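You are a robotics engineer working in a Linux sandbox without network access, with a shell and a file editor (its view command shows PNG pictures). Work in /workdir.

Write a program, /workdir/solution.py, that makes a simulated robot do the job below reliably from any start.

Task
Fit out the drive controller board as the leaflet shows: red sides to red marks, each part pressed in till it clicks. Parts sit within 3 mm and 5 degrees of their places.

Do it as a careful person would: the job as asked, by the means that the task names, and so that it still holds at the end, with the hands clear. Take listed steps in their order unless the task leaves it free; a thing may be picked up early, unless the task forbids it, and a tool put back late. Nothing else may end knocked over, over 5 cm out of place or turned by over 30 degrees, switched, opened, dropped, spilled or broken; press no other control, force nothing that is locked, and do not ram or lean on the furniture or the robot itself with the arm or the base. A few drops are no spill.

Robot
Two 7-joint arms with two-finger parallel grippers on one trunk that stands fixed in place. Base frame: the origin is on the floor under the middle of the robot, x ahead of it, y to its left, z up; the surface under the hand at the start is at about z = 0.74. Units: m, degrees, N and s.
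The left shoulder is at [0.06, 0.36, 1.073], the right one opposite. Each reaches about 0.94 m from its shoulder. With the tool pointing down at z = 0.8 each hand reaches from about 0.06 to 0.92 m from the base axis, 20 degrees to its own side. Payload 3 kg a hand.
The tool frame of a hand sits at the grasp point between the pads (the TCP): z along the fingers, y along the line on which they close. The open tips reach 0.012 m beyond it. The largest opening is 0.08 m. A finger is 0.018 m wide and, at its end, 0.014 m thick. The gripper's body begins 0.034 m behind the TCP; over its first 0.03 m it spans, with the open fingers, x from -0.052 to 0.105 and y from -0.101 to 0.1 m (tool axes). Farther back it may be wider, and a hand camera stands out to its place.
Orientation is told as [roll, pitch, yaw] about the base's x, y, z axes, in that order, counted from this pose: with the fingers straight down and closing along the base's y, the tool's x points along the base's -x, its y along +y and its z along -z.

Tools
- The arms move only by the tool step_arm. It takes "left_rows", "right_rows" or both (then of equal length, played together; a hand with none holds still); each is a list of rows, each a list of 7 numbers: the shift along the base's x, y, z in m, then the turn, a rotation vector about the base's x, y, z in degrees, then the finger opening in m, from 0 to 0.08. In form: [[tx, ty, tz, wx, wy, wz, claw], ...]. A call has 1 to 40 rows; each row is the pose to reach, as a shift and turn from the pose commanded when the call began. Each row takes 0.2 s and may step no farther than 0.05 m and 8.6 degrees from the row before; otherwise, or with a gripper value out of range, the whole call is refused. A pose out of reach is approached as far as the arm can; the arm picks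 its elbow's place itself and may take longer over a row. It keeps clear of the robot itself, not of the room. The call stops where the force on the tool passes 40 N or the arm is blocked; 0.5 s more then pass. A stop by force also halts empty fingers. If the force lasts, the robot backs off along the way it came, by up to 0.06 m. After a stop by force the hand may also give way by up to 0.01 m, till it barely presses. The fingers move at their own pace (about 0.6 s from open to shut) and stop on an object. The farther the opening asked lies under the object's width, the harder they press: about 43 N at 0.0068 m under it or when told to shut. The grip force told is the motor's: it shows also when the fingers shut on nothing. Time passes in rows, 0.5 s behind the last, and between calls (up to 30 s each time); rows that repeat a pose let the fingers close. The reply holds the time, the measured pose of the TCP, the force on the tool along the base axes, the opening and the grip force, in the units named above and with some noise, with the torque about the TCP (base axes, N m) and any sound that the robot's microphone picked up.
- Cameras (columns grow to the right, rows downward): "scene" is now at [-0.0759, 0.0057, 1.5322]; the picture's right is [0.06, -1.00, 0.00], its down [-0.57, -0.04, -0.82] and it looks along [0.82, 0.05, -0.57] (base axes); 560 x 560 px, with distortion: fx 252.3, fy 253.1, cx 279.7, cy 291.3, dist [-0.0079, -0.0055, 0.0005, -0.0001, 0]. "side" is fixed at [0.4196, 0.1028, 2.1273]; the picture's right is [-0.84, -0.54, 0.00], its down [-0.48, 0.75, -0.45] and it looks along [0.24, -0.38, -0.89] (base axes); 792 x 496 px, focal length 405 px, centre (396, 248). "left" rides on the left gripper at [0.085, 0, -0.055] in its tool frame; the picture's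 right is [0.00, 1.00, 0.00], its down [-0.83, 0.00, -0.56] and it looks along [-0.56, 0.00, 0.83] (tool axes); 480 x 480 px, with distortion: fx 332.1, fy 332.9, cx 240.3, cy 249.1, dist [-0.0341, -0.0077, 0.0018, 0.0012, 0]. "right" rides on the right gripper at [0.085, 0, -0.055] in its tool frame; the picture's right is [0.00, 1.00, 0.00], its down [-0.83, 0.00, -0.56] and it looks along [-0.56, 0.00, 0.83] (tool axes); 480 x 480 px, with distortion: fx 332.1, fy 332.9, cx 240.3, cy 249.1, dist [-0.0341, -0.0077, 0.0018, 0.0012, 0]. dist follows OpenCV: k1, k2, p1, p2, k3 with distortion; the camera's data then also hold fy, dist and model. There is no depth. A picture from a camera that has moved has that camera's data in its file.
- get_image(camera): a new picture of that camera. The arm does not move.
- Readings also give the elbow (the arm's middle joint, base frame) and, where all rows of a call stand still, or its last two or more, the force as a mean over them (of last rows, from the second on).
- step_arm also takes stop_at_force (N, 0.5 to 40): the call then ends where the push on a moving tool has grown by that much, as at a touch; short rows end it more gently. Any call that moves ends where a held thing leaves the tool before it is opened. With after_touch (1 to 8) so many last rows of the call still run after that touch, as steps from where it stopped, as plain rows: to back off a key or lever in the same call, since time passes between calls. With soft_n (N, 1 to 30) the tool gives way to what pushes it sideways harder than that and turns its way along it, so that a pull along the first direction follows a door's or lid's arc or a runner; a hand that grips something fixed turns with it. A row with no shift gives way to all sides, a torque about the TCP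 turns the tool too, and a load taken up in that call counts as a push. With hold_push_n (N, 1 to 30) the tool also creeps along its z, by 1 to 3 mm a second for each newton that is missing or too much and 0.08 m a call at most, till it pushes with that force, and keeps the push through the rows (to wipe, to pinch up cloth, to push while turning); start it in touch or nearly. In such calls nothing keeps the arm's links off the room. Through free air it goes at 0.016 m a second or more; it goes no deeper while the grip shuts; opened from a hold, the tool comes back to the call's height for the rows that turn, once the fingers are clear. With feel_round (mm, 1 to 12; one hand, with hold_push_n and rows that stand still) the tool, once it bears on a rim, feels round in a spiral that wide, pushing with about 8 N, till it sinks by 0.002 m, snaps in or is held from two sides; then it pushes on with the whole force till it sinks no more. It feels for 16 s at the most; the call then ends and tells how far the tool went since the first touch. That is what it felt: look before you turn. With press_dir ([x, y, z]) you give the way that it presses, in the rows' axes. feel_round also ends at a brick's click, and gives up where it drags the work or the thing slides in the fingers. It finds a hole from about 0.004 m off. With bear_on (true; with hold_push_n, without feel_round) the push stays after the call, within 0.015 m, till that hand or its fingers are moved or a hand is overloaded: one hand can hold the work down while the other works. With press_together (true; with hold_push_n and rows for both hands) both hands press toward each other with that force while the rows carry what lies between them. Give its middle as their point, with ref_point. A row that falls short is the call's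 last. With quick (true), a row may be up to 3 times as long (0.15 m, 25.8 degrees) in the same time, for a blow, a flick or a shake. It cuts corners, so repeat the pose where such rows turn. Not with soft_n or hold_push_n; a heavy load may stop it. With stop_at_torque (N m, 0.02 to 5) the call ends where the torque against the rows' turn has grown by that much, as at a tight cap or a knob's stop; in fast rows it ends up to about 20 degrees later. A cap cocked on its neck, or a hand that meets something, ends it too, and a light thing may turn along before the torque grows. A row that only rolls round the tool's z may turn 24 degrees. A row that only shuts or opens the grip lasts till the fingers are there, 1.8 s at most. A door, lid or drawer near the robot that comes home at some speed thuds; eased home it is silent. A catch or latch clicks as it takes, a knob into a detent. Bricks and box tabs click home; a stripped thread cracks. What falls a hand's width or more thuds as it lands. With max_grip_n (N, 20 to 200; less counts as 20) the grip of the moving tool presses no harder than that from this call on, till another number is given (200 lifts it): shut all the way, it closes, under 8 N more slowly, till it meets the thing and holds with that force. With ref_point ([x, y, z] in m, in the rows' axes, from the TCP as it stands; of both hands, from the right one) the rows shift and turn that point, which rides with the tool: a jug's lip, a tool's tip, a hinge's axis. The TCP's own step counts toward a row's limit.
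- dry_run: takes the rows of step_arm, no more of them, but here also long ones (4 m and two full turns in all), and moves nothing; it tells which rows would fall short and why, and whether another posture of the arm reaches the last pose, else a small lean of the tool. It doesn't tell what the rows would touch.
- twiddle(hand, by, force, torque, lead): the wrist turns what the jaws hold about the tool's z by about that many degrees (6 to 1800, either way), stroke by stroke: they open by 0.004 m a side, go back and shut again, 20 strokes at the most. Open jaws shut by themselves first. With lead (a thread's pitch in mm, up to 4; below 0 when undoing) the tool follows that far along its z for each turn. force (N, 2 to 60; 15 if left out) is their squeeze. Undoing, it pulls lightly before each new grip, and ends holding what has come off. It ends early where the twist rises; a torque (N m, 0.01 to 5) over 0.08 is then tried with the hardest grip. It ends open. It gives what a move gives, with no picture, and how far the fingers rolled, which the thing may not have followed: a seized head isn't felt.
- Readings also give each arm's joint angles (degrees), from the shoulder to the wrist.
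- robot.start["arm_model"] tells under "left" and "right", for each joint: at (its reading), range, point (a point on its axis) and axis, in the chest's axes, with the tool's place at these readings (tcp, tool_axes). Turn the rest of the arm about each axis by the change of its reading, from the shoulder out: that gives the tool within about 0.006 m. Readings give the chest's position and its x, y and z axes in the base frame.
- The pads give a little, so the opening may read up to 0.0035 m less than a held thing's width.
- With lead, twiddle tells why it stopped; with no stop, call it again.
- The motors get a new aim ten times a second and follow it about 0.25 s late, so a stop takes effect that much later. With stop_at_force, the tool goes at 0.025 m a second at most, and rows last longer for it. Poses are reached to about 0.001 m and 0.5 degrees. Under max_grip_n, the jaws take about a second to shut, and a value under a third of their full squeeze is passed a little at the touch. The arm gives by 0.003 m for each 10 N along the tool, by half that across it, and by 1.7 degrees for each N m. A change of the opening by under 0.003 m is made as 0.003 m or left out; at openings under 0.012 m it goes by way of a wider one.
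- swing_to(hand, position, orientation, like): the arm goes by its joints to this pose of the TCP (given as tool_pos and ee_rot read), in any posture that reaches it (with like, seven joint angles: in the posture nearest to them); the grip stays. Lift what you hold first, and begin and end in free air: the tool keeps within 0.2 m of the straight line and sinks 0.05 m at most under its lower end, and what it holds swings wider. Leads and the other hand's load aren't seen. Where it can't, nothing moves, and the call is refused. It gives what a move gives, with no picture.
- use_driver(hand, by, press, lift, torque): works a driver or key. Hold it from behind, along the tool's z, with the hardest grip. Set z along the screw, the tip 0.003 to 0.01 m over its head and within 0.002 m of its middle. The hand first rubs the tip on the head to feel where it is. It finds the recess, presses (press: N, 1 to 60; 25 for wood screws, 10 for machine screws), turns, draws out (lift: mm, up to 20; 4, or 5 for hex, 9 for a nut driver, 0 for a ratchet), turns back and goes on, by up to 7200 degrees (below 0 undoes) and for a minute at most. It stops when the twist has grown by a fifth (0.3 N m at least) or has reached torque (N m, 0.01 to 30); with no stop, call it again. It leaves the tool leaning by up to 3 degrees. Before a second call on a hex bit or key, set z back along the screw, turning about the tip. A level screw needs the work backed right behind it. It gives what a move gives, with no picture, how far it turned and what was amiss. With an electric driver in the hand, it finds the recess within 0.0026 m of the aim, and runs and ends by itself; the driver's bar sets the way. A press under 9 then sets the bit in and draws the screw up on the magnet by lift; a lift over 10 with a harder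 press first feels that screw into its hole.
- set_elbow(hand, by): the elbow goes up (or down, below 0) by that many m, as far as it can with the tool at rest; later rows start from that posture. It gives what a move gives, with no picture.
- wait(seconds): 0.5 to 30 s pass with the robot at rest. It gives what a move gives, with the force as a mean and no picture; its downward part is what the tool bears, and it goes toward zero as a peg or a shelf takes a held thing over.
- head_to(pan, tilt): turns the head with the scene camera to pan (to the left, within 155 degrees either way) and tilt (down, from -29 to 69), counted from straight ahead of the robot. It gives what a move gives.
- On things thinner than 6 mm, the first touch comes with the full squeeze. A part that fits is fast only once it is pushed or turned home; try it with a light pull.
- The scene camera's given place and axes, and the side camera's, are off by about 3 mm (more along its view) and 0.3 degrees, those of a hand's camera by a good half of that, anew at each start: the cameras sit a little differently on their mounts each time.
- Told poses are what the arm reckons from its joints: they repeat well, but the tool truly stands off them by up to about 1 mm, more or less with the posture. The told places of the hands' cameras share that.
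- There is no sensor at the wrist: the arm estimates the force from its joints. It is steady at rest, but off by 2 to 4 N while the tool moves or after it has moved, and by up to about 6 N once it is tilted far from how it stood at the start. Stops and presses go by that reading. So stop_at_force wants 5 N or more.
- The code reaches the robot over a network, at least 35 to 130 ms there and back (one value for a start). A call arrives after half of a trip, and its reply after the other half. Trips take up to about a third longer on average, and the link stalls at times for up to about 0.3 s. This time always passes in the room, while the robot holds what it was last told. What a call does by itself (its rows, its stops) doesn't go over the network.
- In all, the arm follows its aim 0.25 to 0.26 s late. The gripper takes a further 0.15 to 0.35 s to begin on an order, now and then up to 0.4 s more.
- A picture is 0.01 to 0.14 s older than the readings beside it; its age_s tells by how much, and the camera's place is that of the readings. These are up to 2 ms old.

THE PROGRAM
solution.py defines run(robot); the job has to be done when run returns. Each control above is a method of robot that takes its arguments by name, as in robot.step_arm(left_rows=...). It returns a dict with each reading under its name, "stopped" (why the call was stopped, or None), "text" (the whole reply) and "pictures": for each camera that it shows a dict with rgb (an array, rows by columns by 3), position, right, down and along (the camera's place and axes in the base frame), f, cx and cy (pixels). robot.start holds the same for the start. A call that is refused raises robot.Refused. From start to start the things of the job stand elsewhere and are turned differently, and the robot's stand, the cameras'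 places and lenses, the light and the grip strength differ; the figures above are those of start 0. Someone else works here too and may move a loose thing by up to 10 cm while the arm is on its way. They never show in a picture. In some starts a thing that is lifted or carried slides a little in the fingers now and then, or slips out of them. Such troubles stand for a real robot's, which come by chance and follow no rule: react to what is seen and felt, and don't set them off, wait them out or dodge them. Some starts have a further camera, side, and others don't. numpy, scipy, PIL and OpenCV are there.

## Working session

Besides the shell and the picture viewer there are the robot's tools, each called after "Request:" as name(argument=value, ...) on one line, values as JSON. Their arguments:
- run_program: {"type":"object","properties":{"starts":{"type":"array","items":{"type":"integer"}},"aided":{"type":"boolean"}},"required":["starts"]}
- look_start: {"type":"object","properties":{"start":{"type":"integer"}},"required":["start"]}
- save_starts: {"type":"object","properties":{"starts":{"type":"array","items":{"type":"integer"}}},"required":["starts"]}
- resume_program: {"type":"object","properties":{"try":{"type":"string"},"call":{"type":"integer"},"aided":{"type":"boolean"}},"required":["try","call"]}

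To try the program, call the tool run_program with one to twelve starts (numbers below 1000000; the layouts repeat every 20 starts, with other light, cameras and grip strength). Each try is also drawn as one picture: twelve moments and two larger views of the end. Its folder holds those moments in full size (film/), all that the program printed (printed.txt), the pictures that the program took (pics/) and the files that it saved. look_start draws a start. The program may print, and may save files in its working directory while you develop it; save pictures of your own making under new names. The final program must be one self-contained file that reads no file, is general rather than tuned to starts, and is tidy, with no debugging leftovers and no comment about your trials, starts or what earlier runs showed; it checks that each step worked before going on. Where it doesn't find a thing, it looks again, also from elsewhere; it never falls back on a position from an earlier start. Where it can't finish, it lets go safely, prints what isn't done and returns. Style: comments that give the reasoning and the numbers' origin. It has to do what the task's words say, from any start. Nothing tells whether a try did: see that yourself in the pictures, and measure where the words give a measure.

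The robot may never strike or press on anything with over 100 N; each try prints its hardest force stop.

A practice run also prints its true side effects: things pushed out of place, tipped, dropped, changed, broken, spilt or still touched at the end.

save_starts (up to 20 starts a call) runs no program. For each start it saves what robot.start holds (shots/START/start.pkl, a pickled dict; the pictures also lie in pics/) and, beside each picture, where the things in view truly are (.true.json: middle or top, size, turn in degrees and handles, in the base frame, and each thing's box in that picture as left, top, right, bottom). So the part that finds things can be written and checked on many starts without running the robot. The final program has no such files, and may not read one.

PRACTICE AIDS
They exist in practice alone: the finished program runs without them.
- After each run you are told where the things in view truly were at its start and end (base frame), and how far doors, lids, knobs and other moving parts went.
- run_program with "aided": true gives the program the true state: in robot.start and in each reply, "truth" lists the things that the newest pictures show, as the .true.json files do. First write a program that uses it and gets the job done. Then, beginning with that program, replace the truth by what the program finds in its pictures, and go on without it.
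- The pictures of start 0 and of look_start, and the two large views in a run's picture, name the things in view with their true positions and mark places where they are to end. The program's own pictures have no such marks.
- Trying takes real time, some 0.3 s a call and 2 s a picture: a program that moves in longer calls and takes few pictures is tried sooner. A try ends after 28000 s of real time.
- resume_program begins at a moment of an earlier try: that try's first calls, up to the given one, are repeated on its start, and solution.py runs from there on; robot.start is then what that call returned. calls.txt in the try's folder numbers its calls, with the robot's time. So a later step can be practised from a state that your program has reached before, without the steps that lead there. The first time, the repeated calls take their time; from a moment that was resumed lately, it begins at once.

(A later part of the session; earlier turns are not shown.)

```bash
cd /workdir && sed -n 1,330p src/d_job.py
```

```text
# ------------------------------------------------------------------ the job

BENCH_HEIGHT = 740.                         # as the task gives it
BOARD_SIGMA = (.15, .15, 1, 3, 3, .6)       # how far the board may lie from where it was last seen
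# Offsets for one try after another at a socket. A try is good to about 0.4 mm, which is also about the play.
NUDGES = ((0, 0), (0, 0), (0, .7), (0, -.7), (.7, 0), (-.7, 0), (0, 0), (.6, .6), (-.6, -.6), (.6, -.6), (-.6, .6),
          (0, 1.4), (0, -1.4), (1.4, 0), (-1.4, 0))


class Unfinished(Exception):
    """The job can't be taken any further."""


class Fitter:
    def __init__(self, robot):
        self.arms = [Arm(robot, side) for side in ('right', 'left')]
        self.active = None
        self.board, self.board_known = None, False
        self.done = []
        self.spots = []         # (view, point, likeness by kind) of things seen beside the board
        self.stations = [(side * 215, ahead, 0) for ahead in (50, -60) for side in (1, -1)]
        self.last_seen = None   # where the present step's part is, once it has been touched
        self.tried = []         # moves that were tried on it
        self.may_press = True
        self.random = np.random.default_rng(0)

    # ---- moving about

    def level(self, height):
        """The z that lies so far over the board."""
        return height + (BENCH_HEIGHT - BENCH if self.board is None else self.board[2, 3])

    def clearance(self):
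        """Height over the board that just clears all that stands on it or on the mat."""
        tops = [kind.rim - kind.depth + kind.shape.bounds[1, 2] for kind, *_ in self.done]
        return max([KNOB.rim, *tops]) + 6

    def use(self, arm):
        """Only one hand works over the mat at a time; the other waits at its own side."""
        if arm is not self.active:
            for other in self.arms:
                if other is not arm:
                    self.park(other)
            self.active = arm

    def nearer_arm(self, point):
        return min(self.arms, key=lambda arm: norm(arm.shoulder[:2] - point[:2]))

    def park(self, arm):
        self.travel(arm, hand_pose((500, 360 * arm.outward, self.level(200))))

    def travel(self, arm, goal, **options):
        """Rises clear of everything, goes across and comes down. A leaning hand gets room for its wrist."""
        hanging = max(arm.hanging(pose) + max(0, lean_of(pose) - 20) for pose in (arm.aim, *arm.path([goal], 1000)))
        z = max(self.level(self.clearance() + hanging), min(arm.aim[2, 3], goal[2, 3]))
        way = [at_height(pose, z) for pose in (arm.aim, goal) if pose[2, 3] < z - 1]
        return arm.move(*way, goal, **options)

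    def look_at(self, arm, point, height, yaw=0.):
        """A picture with this point near its middle, taken with the TCP so far over the board."""
        self.use(arm)
        back = .75 * (height + 55) - 85  # the camera sits 55 mm over the TCP and 85 mm behind it
        goal = frame((0, 0, yaw), (*point[:2], self.level(height))) @ hand_pose((-back, 0, 0))
        out = (goal[:3, 3] - arm.shoulder)[:2]
        goal[:2, 3] = arm.shoulder[:2] + out * min(1, REACH / norm(out))
        self.travel(arm, goal, opening=None if arm.holds else 80)
        return arm.look()

    # ---- the board and the cameras

    def fitted(self):
        return [(step[0].shape, home_pose(self.board, step)) for step in self.done]

    def find_board(self):
        """Looks over the bench, first straight ahead, for the board in any turn; once known, it stays level."""
        fresh = self.board is None
        last = shifted(z=self.level(0)) if fresh else self.board
        turns, sigma = (range(0, 360, 8), (1, 1, 5, 10, 10, 10)) if fresh else (range(-32, 33, 8), (.1, .1, 5, 10, 10, .5))
        for x, y, height in ((680, -40, 230), (680, -240, 230), (680, 200, 230), (480, 0, 260)):
            view = self.look_at(self.nearer_arm((x, y)), (x, y), height)
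            guess = shifted(x - last[0, 3], y - last[1, 3]) @ last
            pose = match(view, BOARD, [guess @ frame((0, 0, yaw)) for yaw in turns], 190, 3.5)[1]
            pose = match(view, BOARD, [pose @ frame((0, 0, yaw)) for yaw in range(-6, 7, 2)], 12, 2)[1]
            others = [(step[0].shape, home_pose(pose, step)) for step in self.done]
            pose, support = fit(BOARD, [view], pose, sigma, reach=6, others=others)
            if support > .6:
                self.board, self.board_known = pose, True
                return
        raise Setback('the board is not to be seen')

    def track_board(self, views, *others):
        """Follows the small shifts that pushing gives the loose board; tells whether it was seen."""
        start = match(views[-1], BOARD, [self.board], 6, 1.2)[1]
        board, support = max((fit(BOARD, views, self.board, BOARD_SIGMA, each, 5, [*self.fitted(), *others])
                              for each in (self.board, start)), key=lambda find: find[1])
        if support > .5:
            self.board = board
        return support > .5

    def feel_board(self, arm):
        """Touches the bare board with shut fingers and returns the point touched."""
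        spot = apply(self.board, BARE_SPOT)
        self.travel(arm, hand_pose(spot + (0, 0, TIP + 12)), opening=0)
        arm.move(hand_pose(spot + (0, 0, TIP - 10)), step=4, stop_at_force=6)
        if not arm.reply['stopped']:
            raise Setback('the board was not felt')
        arm.push(arm.aim, 2)
        touched = apply(arm.tool, (0, 0, TIP))
        arm.move(raised(arm.tool, 30))
        return touched

    def calibrate(self, arm):
        """Finds where the camera really sits on the hand, as its told place is some mm off.

        The board has to come out the same from all sides, and at the height where it is felt.
        """
        self.board_known = False
        views, poses = [], []
        for yaw in (0, -80, 80):
            view = self.look_at(arm, self.board[:3, 3], 115, yaw)
            pose = match(view, BOARD, [self.board], 14, 1.5)[1]
            pose, support = fit(BOARD, [view], pose, (1, 1, 5, 10, 10, 10), reach=8)
            if support < .6 or norm(pose[:2, 3] - self.board[:2, 3]) > 14:
                raise Setback('the board has moved')
            views.append(view)
            poses.append(pose)
        touched = self.feel_board(arm)
        marks = lattice((-60, 60), (-50, 50), (0,))

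        def misfit(x):
            """In units of what each is good to: the pictures, the touch, and the mount as the task tells it."""
            change, board = frame(x[:3], x[3:6]), poses[0] @ frame(x[6:9], x[9:])
            seen = [apply(view.camera @ change @ inv(view.camera) @ pose, marks) for view, pose in zip(views, poses)]
            return np.r_[(np.array(seen) - apply(board, marks)).ravel() / .4,
                         apply(inv(board), touched)[2] / .1, x[:6] / (.3, .3, .3, 3, 3, 4)]

        solution = least_squares(misfit, np.zeros(12))
        if np.abs(solution.fun).max() > 3:
            raise Setback('the pictures of the board disagree')
        arm.mount = arm.mount @ frame(solution.x[:3], solution.x[3:6])
        self.board, self.board_known = poses[0] @ frame(solution.x[6:9], solution.x[9:]), True
        return True

    # ---- finding parts that stand upright beside the board

    def survey(self, point):
        """Takes a picture about this point and notes where something small stands out off the board."""
        view = self.look_at(self.nearer_arm(point), point, 130)
        points = plane_grid(view.eye[:2] - (20, 220), view.eye[:2] + (340, 220), self.level(MAT + 12), 1.5)
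        seen = cv2.GaussianBlur(view.sample(view.project(points)), (0, 0), 1)
        around = cv2.medianBlur(np.clip(seen / 1.5 + 128, 0, 255).astype(np.uint8), 37)  # wider than any part
        strange = cv2.GaussianBlur(norm(seen - (around - 128.) * 1.5, axis=2), (0, 0), 3)
        strange[~view.shows(points) | self.over_board(points)] = 0
        self.spots = [entry for entry in self.spots if not view.shows(entry[1][None])[0]]
        for _ in range(30):
            if strange.max() > 12:
                spot = points[np.unravel_index(strange.argmax(), strange.shape)]
                strange[norm(points - spot, axis=2) < 22] = 0
                self.spots.append((view, spot, {}))

    def over_board(self, points):
        return (np.abs(apply(inv(self.board), points))[..., :2] < (125, 83)).all(-1)

    def recognise(self, kind, entry):
        """How much what stands at a noted spot looks like such a part: (correlation, pose)."""
        view, spot, known = entry
        if kind not in known:
            place = (*spot[:2], self.level(MAT + kind.raised))
            poses = [frame((0, 0, yaw), place) for yaw in np.arange(0, kind.period, 20)]
            score, pose = match(view, kind.shape, poses, 22, 1.4, pad=kind.pad)
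            if score > .55:
                poses = [pose @ frame((0, 0, yaw)) for yaw in (-10, -5, 0, 5, 10)]
                score, pose = match(view, kind.shape, poses, 4, 1, pad=kind.pad)
            known[kind] = 0 if self.over_board(pose[:3, 3]) else score, pose
        return known[kind]

    def sightings(self, kind):
        """Yields places where such a part was seen, looking about further as they run out."""
        for looks in range(len(self.stations) + 1):
            if looks:
                self.stations.append(self.stations.pop(0))
                self.survey(apply(self.board, self.stations[-1]))
            for entry in sorted(self.spots, key=lambda entry: -self.recognise(kind, entry)[0]):
                score, pose = self.recognise(kind, entry)
                # A middling likeness may be a bit of another part, such as a relay's red mark.
                rivals = (self.recognise(other, entry) for other, *_ in STEPS)
                if score > .85 or score > .75 and all(its <= score or norm((at - pose)[:2, 3]) > 15 for its, at in rivals):
                    for each in self.spots:
                        if norm((self.recognise(kind, each)[1] - pose)[:2, 3]) < 6:
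                            each[2][kind] = 0, pose
                    yield pose

    # ---- finding a part that got loose

    def search(self, kind, point, height, reach):
        """Looks at a point from three sides; returns the merit and pose of the likeliest find, and the views."""
        views = [self.look_at(self.nearer_arm(point), point, height, yaw) for yaw in (-70, 70, 0)]
        self.track_board(views)
        finds = Search(kind, views, Relief(self.board, self.fitted()), self.random).run(point, reach)

        def likelihood(find):
            """Others of its kind may stand about, but those are upright beside the board."""
            merit, pose = find
            stray = tilt_of(pose) > 10 or self.over_board(pose[:3, 3])
            return merit + .5 * (stray and merit > FOUND) - norm(pose[:2, 3] - point[:2]) / 1000

        return *max(finds, key=likelihood, default=(0, None)), views

    def locate(self, kind):
        """Searches where the part was last seen, then all over the mat and before it. Returns its pose and views."""
        places = apply(self.board, lattice((-230, -80, 80, 230), (80, -50, -170), (0,)))
        places = sorted(places, key=lambda place: norm(place - self.last_seen))
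        for point in (self.last_seen, *places, *(places + self.random.normal(0, 30, (len(places), 3)))):
            merit, pose, views = self.search(kind, point, 95, 110)
            if merit > FOUND - .15:
                middle = apply(pose, kind.shape.middle)
                if merit < FOUND + .15 or norm((middle - point)[:2]) > 40:
                    merit, pose, views = self.search(kind, middle, 70, 20)
            if merit > FOUND:
                self.last_seen = apply(pose, kind.shape.middle)
                return self.squared(kind, pose), views
        raise Unfinished(f'no {kind.name} is to be found')

    def squared(self, kind, pose):
        """Of the poses that look alike, the handiest: a round part is turned so that a level grip fits it."""
        if kind is KNOB:
            line = np.cross(UP, pose[:3, 2]) if 20 < tilt_of(pose) < 160 else self.board[:3, 0]
            return pose @ frame((0, 0, np.degrees(np.arctan2(line @ pose[:3, 1], line @ pose[:3, 0]))))
        return pose

    # ---- picking up and letting go

    def plan_grip(self, step, pose):
        """The arm, and the usual grip with the least lean, that reach both the part and its socket."""
        near = self.nearer_arm(pose[:3, 3])
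        for lean, arm in product(LEANS, (near, *self.arms)):
            grip = grip_pose(step[0], lean)
            if arm.reaches(pose @ grip) and arm.reaches(seat_pose(self.board, step) @ grip):
                return arm, grip
        raise Setback('no hand reaches both the part and its socket', pose[:3, 3])

    def reach_for(self, arm, goal, opening):
        """Lowers the open fingers about a part, along their pads."""
        self.last_seen = goal[:3, 3]
        self.travel(arm, shifted(*26 * unit(UP - goal[:3, 1] * goal[2, 1])) @ goal, opening=opening, rest=2)
        arm.move(goal, step=5, stop_at_force=10)
        if norm((arm.tool - goal)[:3, 3]) > 2.5:
            raise Setback('the fingers did not get to the part')

    def close_on(self, arm, kind, pose, grip, width):
        """Grips the part at pose and lifts it out of whatever it stands in."""
        opening = arm.opening
        arm.grip(0)
        if not width - 3 < arm.gap < width + 2.5:  # the pads give by up to 3 mm
            arm.grip(opening)
            raise Setback('the grip missed')
        # The pads square the part and draw it to their middle; only its lean and place along them remain.
        off = inv(arm.tool) @ pose @ grip
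        arm.part, arm.held = kind, frame((0, turn_of(off)[1], 0), (off[0, 3], 0, off[2, 3])) @ inv(grip)
        arm.move(raised(arm.aim, 14), step=7, rest=0)

    def pick(self, step):
        """Picks up a part that stands upright beside the board."""
        kind = step[0]
        for pose in self.sightings(kind):
            off = yaw_of(pose) - yaw_of(self.board)
            pose = pose @ frame((0, 0, wrap(off, kind.period) - off))
            arm, grip = self.plan_grip(step, pose)
            self.use(arm)
            # It is looked for again from right above, as someone may have moved it since.
            self.travel(arm, raised(pose @ grip, 55), opening=max(kind.width + 24, 50))
            above = arm.look()
            turns = (0,) if kind is KNOB else range(-8, 9, 4)
            score, prior = match(above, kind.shape, [pose @ frame((0, 0, yaw)) for yaw in turns], 14, .7, pad=kind.pad)
            pads = [(kind.pad, prior)] if kind.pad else []
            sigma = (2 if kind.pad else .2, .2, .01 if kind is KNOB else 5, 3, 3, .4)  # in foam it may lean a little
            pose, support = fit(kind.shape, [above], prior, sigma, others=pads)
            if score > .65 and support > .45:
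                self.reach_for(arm, frame((0, 0, yaw_of(pose)), pose[:3, 3]) @ grip, kind.width + 8)
                pose = fit(kind.shape, [above, arm.look()], prior, sigma, pose, 3, pads)[0]
                return self.close_on(arm, kind, pose, grip, kind.width)
        raise Setback(f'no {kind.name} stands beside the board', self.board[:3, 3])

    def retrieve(self, step, pose, views):
        """Picks up a part that lies anyhow. If that grip doesn't suit its socket, it is laid down better."""
        kind, relief = step[0], Relief(self.board, self.fitted())
        for move in islice(Planner(step, pose, relief, views, self.tried).moves(self.arms), 20):
            if move.arm.manages(raised(move.take, 60), move.take, raised(move.take, 40), move.leave):
                break
        else:
            raise Setback('there is no way to grip the part')
        arm = move.arm
        self.tried.append(move)
        self.use(arm)
        self.reach_for(arm, move.take, move.opening)
        pose = fit(kind.shape, [arm.look()], move.part, (2, 2, .01 if kind is KNOB else 2, .7, .7, .5), reach=3,
                   others=[(BOARD, self.board), *relief.fitted])[0]
        self.close_on(arm, kind, pose, move.grip, move.width)
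        if not move.final:
            self.lay_down(arm, move.leave, 10)

    def lay_down(self, arm, goal, doubt):
        """Lowers what is held till it touches, which is expected within doubt of the goal, and lets go."""
        self.use(arm)
        self.travel(arm, raised(goal, doubt))
        arm.move(raised(goal, -2), step=2, stop_at_force=6)
        self.release(arm, 7)

    def release(self, arm, by):
        self.last_seen = apply(arm.tool, (0, 0, TIP))
        arm.grip(arm.gap + by)
        arm.move(raised(arm.aim, 30), step=8, rest=0)

    # ---- setting in

    def measure(self, arm):
        """Measures the board and the held part in one picture; tells whether the board is where it was."""
        view, shape = arm.look(), arm.part.shape
        self.board_known = self.track_board([view], (shape, view.tool @ arm.held))
        # It turns most easily about the line of closing, and may have slid down further than a fit reaches.
        sigma = (*.5 + np.abs(arm.held[1, :3]), .5, .4, 1)
        finds = [fit(shape, [view], shifted(*-slide * view.tool[2, :3]) @ arm.held, sigma, reach=3, ground='board',
                     others=[(BOARD, self.board), (view.fingers, view.tool)], in_hand=True) for slide in (0, 1.5, 3, 4.5)]
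        arm.held = max(finds, key=lambda find: find[1] + .12 * (find is finds[0]))[0]
        return self.board_known

    def drive(self, arm, step, held, gentle, firm, room):
        """Pushes the part down bit by bit, till the click or for room mm; tells whether it is in its socket.
```

```bash
cd /workdir && sed -n 330,490p src/d_job.py; cat src/z_dev.py; cat dev/exp2.py dev/p1.py; cat dev/tr.py dev/plan.py dev/new.py
```

```text
        """Pushes the part down bit by bit, till the click or for room mm; tells whether it is in its socket.

        While it may be standing on the rim the force stays gentle.
        """
        kind, line, idle, borne_at = step[0], arm.aim, arm.load, np.inf

        def depth():
            return -(inv(seat_pose(self.board, step)) @ arm.tool @ held)[2, 3]

        arm.push(line, 7.5)
        while not (arm.clicked or arm.reply['stopped'] or depth() > min(room, kind.depth + 2)
                   or arm.load - idle > (gentle if depth() < kind.lead / 2 else firm)):
            if arm.load - idle > 4:
                borne_at = min(borne_at, depth())
            arm.push(line, 4)
        arm.relax()
        # On the rim, pads and board give by about 1 mm.
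        return arm.clicked or depth() > min(kind.lead + 1, 3, borne_at + 1.8)

    def insert(self, arm, step):
        """Starts the held part in its socket, pushes as far as the grip allows and lets go."""
        kind, pushed = step[0], None
        self.travel(arm, seat_pose(self.board, step, self.clearance() - kind.rim) @ inv(arm.held), rest=0)
        for attempt, nudge in enumerate(NUDGES):
            arm.move(seat_pose(self.board, step, 5) @ inv(arm.held), step=5, stop_at_force=8)
            if arm.reply['stopped'] and not attempt:
                raise Setback('something lies on the socket')
            if not self.measure(arm):
                if not attempt:
                    raise Setback('the board has moved')
                arm.move(pushed, step=2)  # the light board came up with the part, so that was in after all
                break
            arm.land(seat_pose(self.board, step, 1.5) @ shifted(*nudge) @ inv(arm.held), arm.held[:3, 3], .25)
            if self.drive(arm, step, arm.held, min(12 + 4 * attempt, 24), 30, kind.room - .8):
                break
            pushed = arm.aim
        else:
            raise Setback('the part does not go in')
        self.release(arm, 4.5)
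        self.may_press = True

    def press(self, step):
        """Presses a started part home with the shut fingertips, at most till the robot's own stop at 40 N."""
        kind, home = step[0], home_pose(self.board, step)
        arm, grip = self.plan_grip(step, home)
        grip = shifted(kind.press_at[0] - kind.grip_x, 0, kind.press_at[1] - kind.tips) @ grip
        self.use(arm)
        self.travel(arm, raised(home @ grip, kind.depth + 9), opening=0, rest=3)
        arm.land(raised(home @ grip, kind.depth + 1), (0, 0, TIP), .6)
        self.may_press = self.drive(arm, step, inv(grip), 15, 45, np.inf)
        arm.move(raised(home @ grip, 20), step=8, rest=0)

    def stands_in(self, step, pose):
        """Whether a part at this pose stands square in the step's socket, or at least on its mouth."""
        off = inv(seat_pose(self.board, step)) @ pose
        return (norm(off[:2, 3]) < 2 and off[2, 3] < .5 and tilt_of(off) < 10
                and abs(wrap(yaw_of(off), step[0].period)) < 5)

    def examine(self, step, *heights):
        """Looks whether the step's part stands in its socket, at one of these heights over its home."""
        shape = step[0].shape
        view = self.look_at(self.active, seat_pose(self.board, step)[:3, 3], 70)
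        self.board_known = self.track_board([view], (shape, home_pose(self.board, step)))
        pose, support = max((fit(shape, [view], raised(home_pose(self.board, step), height), (1, 2, 2, 1, 1, .1), reach=5,
                                 others=[(BOARD, self.board)], ground='board') for height in heights),
                            key=lambda find: find[1])
        if not (self.board_known and support > .45 and self.stands_in(step, pose)):
            raise Setback('the part is not in its socket')

    # ---- the steps

    def clicked(self):
        return any(arm.clicked for arm in self.arms)

    def advance(self, step):
        """Brings the step's part on from wherever it is; tells whether it has clicked and is seen to be home."""
        kind = step[0]
        if self.last_seen is None:
            self.pick(step)
        else:
            pose, views = self.locate(kind)
            if not (self.stands_in(step, pose) and (self.may_press or self.clicked())):
                for arm in self.arms:
                    arm.clicked = False
                self.retrieve(step, pose, views)
                if not self.active.part:
                    return False
            elif self.clicked():
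                return True
        if self.active.part:
            self.insert(self.active, step)
            if not self.clicked():
                self.examine(step, *np.linspace(0, kind.depth - kind.lead, 4))
        if not self.clicked():
            self.press(step)
        if not self.clicked():
            raise Setback('the part does not click')
        self.examine(step, 0)
        return True

    def recover(self):
        """Draws the hand back, makes sure of the board and lays down what is still between the fingers."""
        if self.active:
            self.active.move(raised(self.active.aim, 30), step=8, rest=2)
        if not self.board_known:
            self.find_board()
        self.empty_hands()

    def empty_hands(self):
        for arm in self.arms:
            if arm.holds:
                goal = frame(turn_of(arm.aim), apply(self.board, BARE_SPOT))
                self.lay_down(arm, raised(goal, arm.hanging(goal)), 40)

    def persist(self, task, subject, rounds):
        """Goes on with a task till it tells that it is done, through all setbacks."""
        trouble = reason = None
        for _ in range(rounds):
            try:
                if trouble or not self.board_known:
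                    self.recover()
                trouble = None
                if task(subject):
                    return
            except Setback as setback:
                trouble = reason = setback
                if setback.place is not None:
                    self.last_seen = setback.place
        raise Unfinished(reason or 'the part could not be turned upright')

    def do(self, step):
        self.last_seen, self.tried, self.may_press = None, [], True
        for arm in self.arms:
            arm.clicked = False
        self.persist(self.advance, step, 20)
        self.done.append(step)

    def leave(self):
        with suppress(Setback):
            self.empty_hands()
        for arm in self.arms:
            with suppress(Setback):
                self.park(arm)


def run(robot):
    fitter = Fitter(robot)
    try:
        for arm in fitter.arms[::-1]:
            fitter.persist(fitter.calibrate, arm, 4)
        for step in STEPS:
            fitter.do(step)
    except Unfinished as reason:
        print(f'Stopped, as {reason}. Not fitted:', ', '.join(step[1] for step in STEPS[len(fitter.done):]))
    fitter.leave()


# ================= DEV TAIL =================
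import pickle as _pk, time as _time, sys as _sys, traceback as _tb
np.set_printoptions(suppress=True,linewidth=250,precision=2)
_V=[]; _F=[]; _out=open('trace.txt','w'); _ctx={'step':'','calls':0}
def _t(*a): print(*a,file=_out); _out.flush()
def _vec(T): return np.r_[turn_of(T),T[:3,3]]
_NAMES={id(s[0].shape):s[0].name for s in STEPS}; _NAMES[id(BOARD)]='BOARD'
def _caller(n=2):
    f=_sys._getframe(n); o=[]
    while f and len(o)<2:
        if not f.f_code.co_name.startswith(('_','<')): o.append(f.f_code.co_name)
        f=f.f_back
    return '<'.join(o)
class _R:
    def __init__(s,r): s._r=r; s.start=r.start; s.Refused=r.Refused
    def __getattr__(s,n):
        f=getattr(s._r,n)
        def g(**k):
            _ctx['calls']+=1; r=f(**k); _ctx['last']=r; return r
        return g
_look=Arm.look
def _look2(s):
    v=_look(s); r=_ctx['last']; p=r['pictures'][s.side]; v.n=len(_V)
    _V.append(dict(pic={k:(cv2.imencode('.png',x)[1] if k=='rgb' else x) for k,x in p.items()},tool=v.tool,mount=s.mount,gap=s.gap,hand=s.side,step=_ctx['step'],tag=_caller(),truth=r.get('truth'),call=_ctx['calls']))
    _t('  #%d look %d'%(_ctx['calls'],v.n),_caller()); return v
Arm.look=_look2
_move=Arm.move
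def _move2(s,*g,**k):
    try: ok=_move(s,*g,**k)
    except Setback:
        _t('  #%d t%.0f %s %s SLIP pos'%(_ctx['calls'],s.reply['time_s'],s.side[0],_caller()),s.tool[:3,3],'gap %.1f'%s.gap,s.reply['stopped']); raise
    r=s.reply
    ex=[x for x in r['text'].split('\n') if not x.startswith(('time_s','left_','right_','left joints','right joints','chest','head ','stops so far'))]
    _t('  #%d t%.0f %s %s pos'%(_ctx['calls'],r['time_s'],s.side[0],_caller()),s.tool[:3,3],'d',s.tool[:3,3]-g[-1][:3,3],r[s.side+'_ee_rot'],'F',r[s.side+'_contact_force'],'gap %.1f'%s.gap,'' if ok else 'NOT THERE',ex or '')

    return ok
Arm.move=_move2
_fit=fit
def fit(shape,views,prior,sigma,*a,**k):
    pose,su=_fit(shape,views,prior,sigma,*a,**k); n=_NAMES.get(id(shape),'?')
    if _caller().startswith('fine'): return pose,su
    _F.append(dict(name=n,views=[v.n for v in views],prior=prior,pose=pose,support=su,in_hand=k.get('in_hand',False),tag=_caller(),step=_ctx['step']))
    _t('  FIT',n,_caller(),[v.n for v in views],'d',_vec(inv(prior)@pose),'sup %.2f'%su,'at',pose[:3,3]); return pose,su
_match=match
def match(view,shape,*a,**k):
    r=_match(view,shape,*a,**k)
    if 'recognise' not in _caller(): _t('  MATCH',_NAMES.get(id(shape),'?'),_caller(),'%.2f'%r[0],_vec(r[1]))
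    return r
_survey=Fitter.survey
def _survey2(s,*a,**k):
    t=_time.time(); _survey(s,*a,**k); _t('  SURVEY %.0fs'%(_time.time()-t),len(s.spots))
Fitter.survey=_survey2
_sight=Fitter.sightings
def _sight2(s,kind):
    for p in _sight(s,kind):
        _t('  SIGHT',kind.name,_vec(p)); yield p
Fitter.sightings=_sight2
_do=Fitter.do
_STATES={}
def _do2(s,step):
    _ctx['step']=step[1]; _t('=====',step[1],'#%d'%_ctx['calls'])
    _STATES[_ctx['calls']]=dict(board=s.board,done=[STEPS.index(x) for x in s.done],mounts=[a.mount for a in s.arms],aims=[a.aim for a in s.arms])
    return _do(s,step)
Fitter.do=_do2
_init=Setback.__init__
def _init2(s,reason,place=None):
    _init(s,reason,place); _t('  !SETBACK',reason); _NOTES.append('%s:%s'%(_ctx['step'],''.join(w[:4] for w in reason.split() if w not in ('the','is','to','of','part','in'))))
Setback.__init__=_init2
_NOTES=[]; _S=[]
def _near_truth(kind,views,m):
    T=[t for v in views for t in (_V[v.n]['truth'] or []) if all(w in t['name'] for w in kind.name.split()) and 'centre' in t and 'foam' not in t['name']]
    t=min(T,key=lambda t:norm(np.array(t['centre'])*1000-m),default=None)
    return '' if t is None else 'truth off %.1f tilt %s'%(norm(np.array(t['centre'])*1000-m),t.get('tilt'))
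_search=Fitter.search
def _search2(s,kind,point,height,reach):
    t=_time.time(); merit,pose,views=_search(s,kind,point,height,reach)
    _S.append(dict(step=_ctx['step'],point=point,reach=reach,merit=merit,pose=pose,views=[v.n for v in views],board=s.board,done=[STEPS.index(x) for x in s.done]))
    if pose is None: _t('  !SEARCH %d nothing'%(len(_S)-1))
    else:
        m=apply(pose,kind.shape.middle)
        _t('  !SEARCH %d reach %d merit %.2f tilt %.0f on board'%(len(_S)-1,reach,merit,tilt_of(pose)),apply(inv(s.board),m).round(),_near_truth(kind,views,m))
    return merit,pose,views
Fitter.search=_search2
_moves=Planner.moves
def _moves2(s,arms):
    for m in _moves(s,arms):
        end=m.leave@inv(m.grip); ax='xyz'[np.abs(m.grip[:3,1]).argmax()]
        _t('  !MOVE %.1f %s %s w%.1f L%.0f%s'%(m.cost,m.arm.side[0],ax,m.width,lean_of(m.take),' SOCK L%.0f'%lean_of(m.leave) if m.final else ' L%.0f>t%.0f'%(lean_of(m.leave),tilt_of(end)))); yield m
Planner.moves=_moves2
_run=run
def run(robot):
    t=_time.time()
    try: _run(_R(robot))
    except Exception: _tb.print_exc(file=_sys.stdout)
    _pk.dump(dict(views=_V,fits=_F,states=_STATES,searches=_S),open('log.pkl','wb')); print('real %.0f s, %d calls;'%(_time.time()-t,_ctx['calls']),' '.join(_NOTES)[:400])
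_STARTS={0: [0.498, 0.177, 1.002, 0.538, -0.232, 1.01], 1: [0.627, 0.215, 1.042, 0.527, -0.292, 1.064], 2: [0.672, 0.16, 1.085, 0.557, -0.262, 1.052], 3: [0.535, 0.17, 0.997, 0.62, -0.284, 1.074], 4: [0.615, 0.158, 1.017, 0.477, -0.289, 1.059], 5: [0.526, 0.211, 1.073, 0.458, -0.264, 1.098], 6: [0.477, 0.199, 1.007, 0.614, -0.246, 1.074], 7: [0.561, 0.177, 1.043, 0.57, -0.277, 1.03], 8: [0.602, 0.168, 1.008, 0.54, -0.345, 1.069], 9: [0.603, 0.164, 1.042, 0.539, -0.296, 1.063], 10: [0.62, 0.228, 1.061, 0.611, -0.293, 1.065], 11: [0.513, 0.142, 1.101, 0.443, -0.271, 1.095], 12: [0.569, 0.243, 1.041, 0.343, -0.67, 1.002], 13: [0.496, 0.144, 1.086, 0.61, -0.274, 1.0], 14: [0.631, 0.273, 1.078, 0.46, -0.241, 1.078], 15: [0.515, 0.154, 1.079, 0.553, -0.351, 1.069], 16: [0.658, 0.216, 1.023, 0.503, -0.259, 1.01], 17: [0.62, 0.161, 1.018, 0.572, -0.27, 1.037], 18: [0.637, 0.234, 1.083, 0.562, -0.372, 1.064], 19: [0.529, 0.219, 1.075, 0.549, -0.234, 1.01]}
def _which(robot):
    p=np.r_[robot.start['left_tool_pos'],robot.start['right_tool_pos']]
    return min(_STARTS,key=lambda i:norm(p-_STARTS[i]))
_insert0=Fitter.insert; _dropped=set(); _MODE={}
def _insert_drop(f,arm,step):
    kind=step[0]; mode=_MODE.get(step[1],'')
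    if step[1] in _dropped or not mode: return _insert0(f,arm,step)
    _dropped.add(step[1])
    if mode=='press':
        d=Fitter.drive
        def light(s,arm,step,held,gentle,firm,room): return d(s,arm,step,held,gentle,min(firm,9) if kind.lead>5 else firm,kind.lead+1.1)
        Fitter.drive=light
        try: return _insert0(f,arm,step)
        finally: Fitter.drive=d
    top=seat_pose(f.board,step,f.clearance()-kind.rim)@inv(arm.held)
    a=at_height(arm.aim,top[2,3]); u=_rng.uniform(0,1.15)
    if u<.12:
        mid=raised(arm.aim,_rng.uniform(0,20)); arm.move(mid); arm.grip(arm.gap+8)
    elif u<1:
        mid=top.copy(); mid[:3,3]=a[:3,3]+u*(top[:3,3]-a[:3,3])
        back=a[:3,3]-top[:3,3]; back*=min(1,45/norm(back)/u)*u
        pre=shifted(*back)@mid; arm.move(a,pre,rest=0)
        arm.move(pre,mid,shifted(*-back*.5)@mid,opening=kind.width+10,step=30,rest=2)
    else:
        arm.move(a,top); arm.move(seat_pose(f.board,step,_rng.uniform(2,12))@shifted(*_rng.normal(0,.5,2))@inv(arm.held),step=5,stop_at_force=8); mid=arm.aim
        arm.grip(kind.width+5)
    _t('  !DROP u %.2f'%u,mid[:3,3]); e=Setback('drop',mid[:3,3]); _NOTES.pop(); raise e
Fitter.insert=_insert_drop
def _run(robot):
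    global _rng
    n=_which(robot); _rng=np.random.default_rng([n,_SEED]); plan=_PLAN(n); f=Fitter(robot); res=[]
    for arm in f.arms[::-1]: f.persist(f.calibrate,arm,4)
    for i,mode in plan:
        _MODE[STEPS[i][1]]=mode
        try: f.do(STEPS[i])
        except Unfinished as e: res.append('FAILED %s %s'%(STEPS[i][1],e)); f.recover()
    f.leave(); print(res or 'ok',end=' ')
_SEED=1
def _PLAN(n):
    return {0:[(0,'drop'),(5,'drop'),(9,'drop')],1:[(1,'drop'),(10,'drop'),(12,'drop')],2:[(2,'drop'),(13,'drop'),(16,'drop')],3:[(11,'drop'),(14,'drop'),(18,'drop')],
     4:[(3,'drop'),(15,'drop'),(17,'drop')],5:[(4,'drop'),(6,'drop'),(9,'drop')],6:[(10,'drop'),(11,'drop'),(16,'drop')],7:[(0,'drop'),(7,'drop'),(18,'drop')],
     8:[(0,'press'),(2,'press'),(5,'press'),(9,'press'),(12,'press'),(13,'press'),(15,'')],9:[(3,'press'),(8,'press'),(11,'press'),(14,'press'),(16,'press'),(18,'press')],
     10:[(0,''),(1,''),(2,''),(3,''),(5,''),(9,''),(15,''),(16,'')],11:[(1,'drop'),(2,'drop'),(3,'drop')]}[n]
import re,sys
# compact trace: tr.py RUN [STEP] [maxchars]
def steps(run):
    out=[]; z0=None; s=''
    for l in open(f'/workdir/runs/{run}/trace.txt'):
        l=l.rstrip()
        if l.startswith('====='): out.append(s); s=l[6:]+' '; z0=None
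        if l.startswith('  !'):
            t=re.sub(r'\s+',' ',l[3:]).replace('SEARCH ','S').replace(' reach ','r').replace(' merit','').replace(' tilt ',' t').replace(' on board ','').replace(' truth off',' T').replace('. ',' ').replace('.]',']').replace('[ ','[')
            s+='{'+(t[:10] if t.startswith('DROP') else t)+'} '
        m=re.match(r'\s+#(\d+) t\d+ \w (\S+) pos \[(.*?)\] d \[(.*?)\] \[(.*?)\] F \[(.*?)\] gap (\S+)(.*)',l)
        if m:
            p=[float(x) for x in m[3].split()]; F=[float(x) for x in m[6].split(',')]
            if m[2].startswith('land'): z0=p; s+='P' if 'press' in m[2] else 'L'
            if m[2].startswith('grip<close'): s+='gap%s '%m[7]
            if m[2].startswith('push<drive') and z0: s+=' %.1f:%.0f%s%s'%(z0[2]-p[2],F[2],'*' if 'snap' in m[8] else '','STOP' if 'stopped' in m[8] else '')
            if m[2].startswith('relax'): s+=' |%.1f '%(z0[2]-p[2])
            if 'heard' in m[8] and 'snap' not in m[8]: s+=' <'+m[8][m[8].index('heard'):][:20]+'> '
        if ' SLIP ' in l: s+=' SLIP('+l.split()[3]+') '
    return (out+[s])[1:]
if __name__=='__main__':
    for run in sys.argv[1].split(','):
        print('==',run)
        for s in steps(run):
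            if len(sys.argv)<3 or sys.argv[2]=='all' or (sys.argv[2]=='odd' and ('{' in s or s.count('|')>(2 if 'GYRO' in s else 1))) or s.startswith(sys.argv[2]): print(s[:int(sys.argv[3]) if len(sys.argv)>3 else 700])
exec(open('/workdir/dev/loc.py').read())
R79=pickle.load(open('/workdir/dev/loc79.pkl','rb'))
class FR: start=pickle.load(open('/workdir/shots/0/start.pkl','rb'))
ARMS=[Arm(FR,s) for s in ('right','left')]
def desc(m):
    end=m.leave@inv(m.grip); ax='xyz'[np.abs(m.grip[:3,1]).argmax()]
    return '%.1f %s %s w%.0f L%.0f%s'%(m.cost,m.arm.side[0],ax,m.width,lean_of(m.take),' SOCK L%.0f'%lean_of(m.leave) if m.final else ' L%.0f>t%.0f'%(lean_of(m.leave),tilt_of(end)))
def chain(i):
    d=D[i]; rel=setup(d); pose=R79[i][0][1]; out=[]; views=d['views']; g=grips_of(d['step'][0]); t0=time.time(); t=tilt_of(pose)
    tried=[]
    for n in range(7):
        P=Planner(d['step'],pose,rel,views,tried)
        if n: P.evidence=[type('E',(),{'known':0,'read':lambda s,a,p,h:np.ones(p.shape[:-1])})()]
        m=next(P.moves(ARMS),None)
        if m is None: out.append('NONE'); break
        out.append(desc(m)); tried.append(m)
        if m.final: break
        pose=m.leave@inv(m.grip); up=pose[2,:3]; rest=g.settled(unit(up+np.random.normal(0,.02,3))[None])[0]
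        rest=g.ups[(g.ups@rest).argmax()]
        pose=turned(pose,Rotation.align_vectors(UP,pose[:3,:3]@rest)[0].as_rotvec(degrees=True),pose[:3,3])
        pose=raised(pose,rel.board[2,3]-apply(pose,g.hull)[:,2].min()); views=views[:1]
    return '%d %s t%.0f (%.0fs): '%(i,d['step'][1],t,(time.time()-t0)/len(out))+' | '.join(out)
def chains(idx):
    import multiprocessing as mp
    cv2.setNumThreads(1)
    with mp.get_context('fork').Pool(2) as p:
        for l in p.imap(chain,sorted(idx,key=lambda i:D[i]['step'][0].name),3): print(l,flush=True)
# loader for logs of runs >= 007
import sys,pickle,time; sys.path.insert(0,'/workdir/dev')
import numpy as np
np.set_printoptions(suppress=True,linewidth=200,precision=2)
exec(''.join(open('/workdir/src/'+f).read() for f in sorted(__import__('os').listdir('/workdir/src')) if f[0]!='z' and f.endswith('.py')))
from view import sheet
def log(run):
    L=pickle.load(open(f'/workdir/runs/{run}/log.pkl','rb')); V=[]
    for i,d in enumerate(L['views']):
        p=dict(d['pic']); p['rgb']=cv2.imdecode(p['rgb'],1)
        v=View(p,d['tool'],d['mount'],d['gap']); v.rgb=p['rgb']; v.n=i
        for k in ('tag','hand','truth','step','call','gap'): setattr(v,k,d[k])
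        V.append(v)
    return V,L['fits'],L['states']
def vec(T): return np.r_[turn_of(T),T[:3,3]]
def crop(view,point,n=66,scale=3,marks=()):
    c=view.project(np.array(point,float)); M=np.array([[scale,0,(n-c[0])*scale],[0,scale,(n-c[1])*scale]])
    im=cv2.warpAffine(view.rgb,M,(2*n*scale,2*n*scale),flags=cv2.INTER_CUBIC)
    for px,col in marks:
        for q in px@M[:,:2].T+M[:,2]: cv2.circle(im,(int(round(q[0])),int(round(q[1]))),0,col,-1)
    return im[::-1,::-1].copy()
def over(view,shape,pose,others=(),ground='mat',scale=3,n=66):
    P=visible_edges(view,shape,pose,others,ground)[0]
    return crop(view,apply(pose,shape.middle),n,scale,[(view.project(apply(pose,P)),(255,255,0))])
KINDS={k.name:k for k,*_ in STEPS}
```

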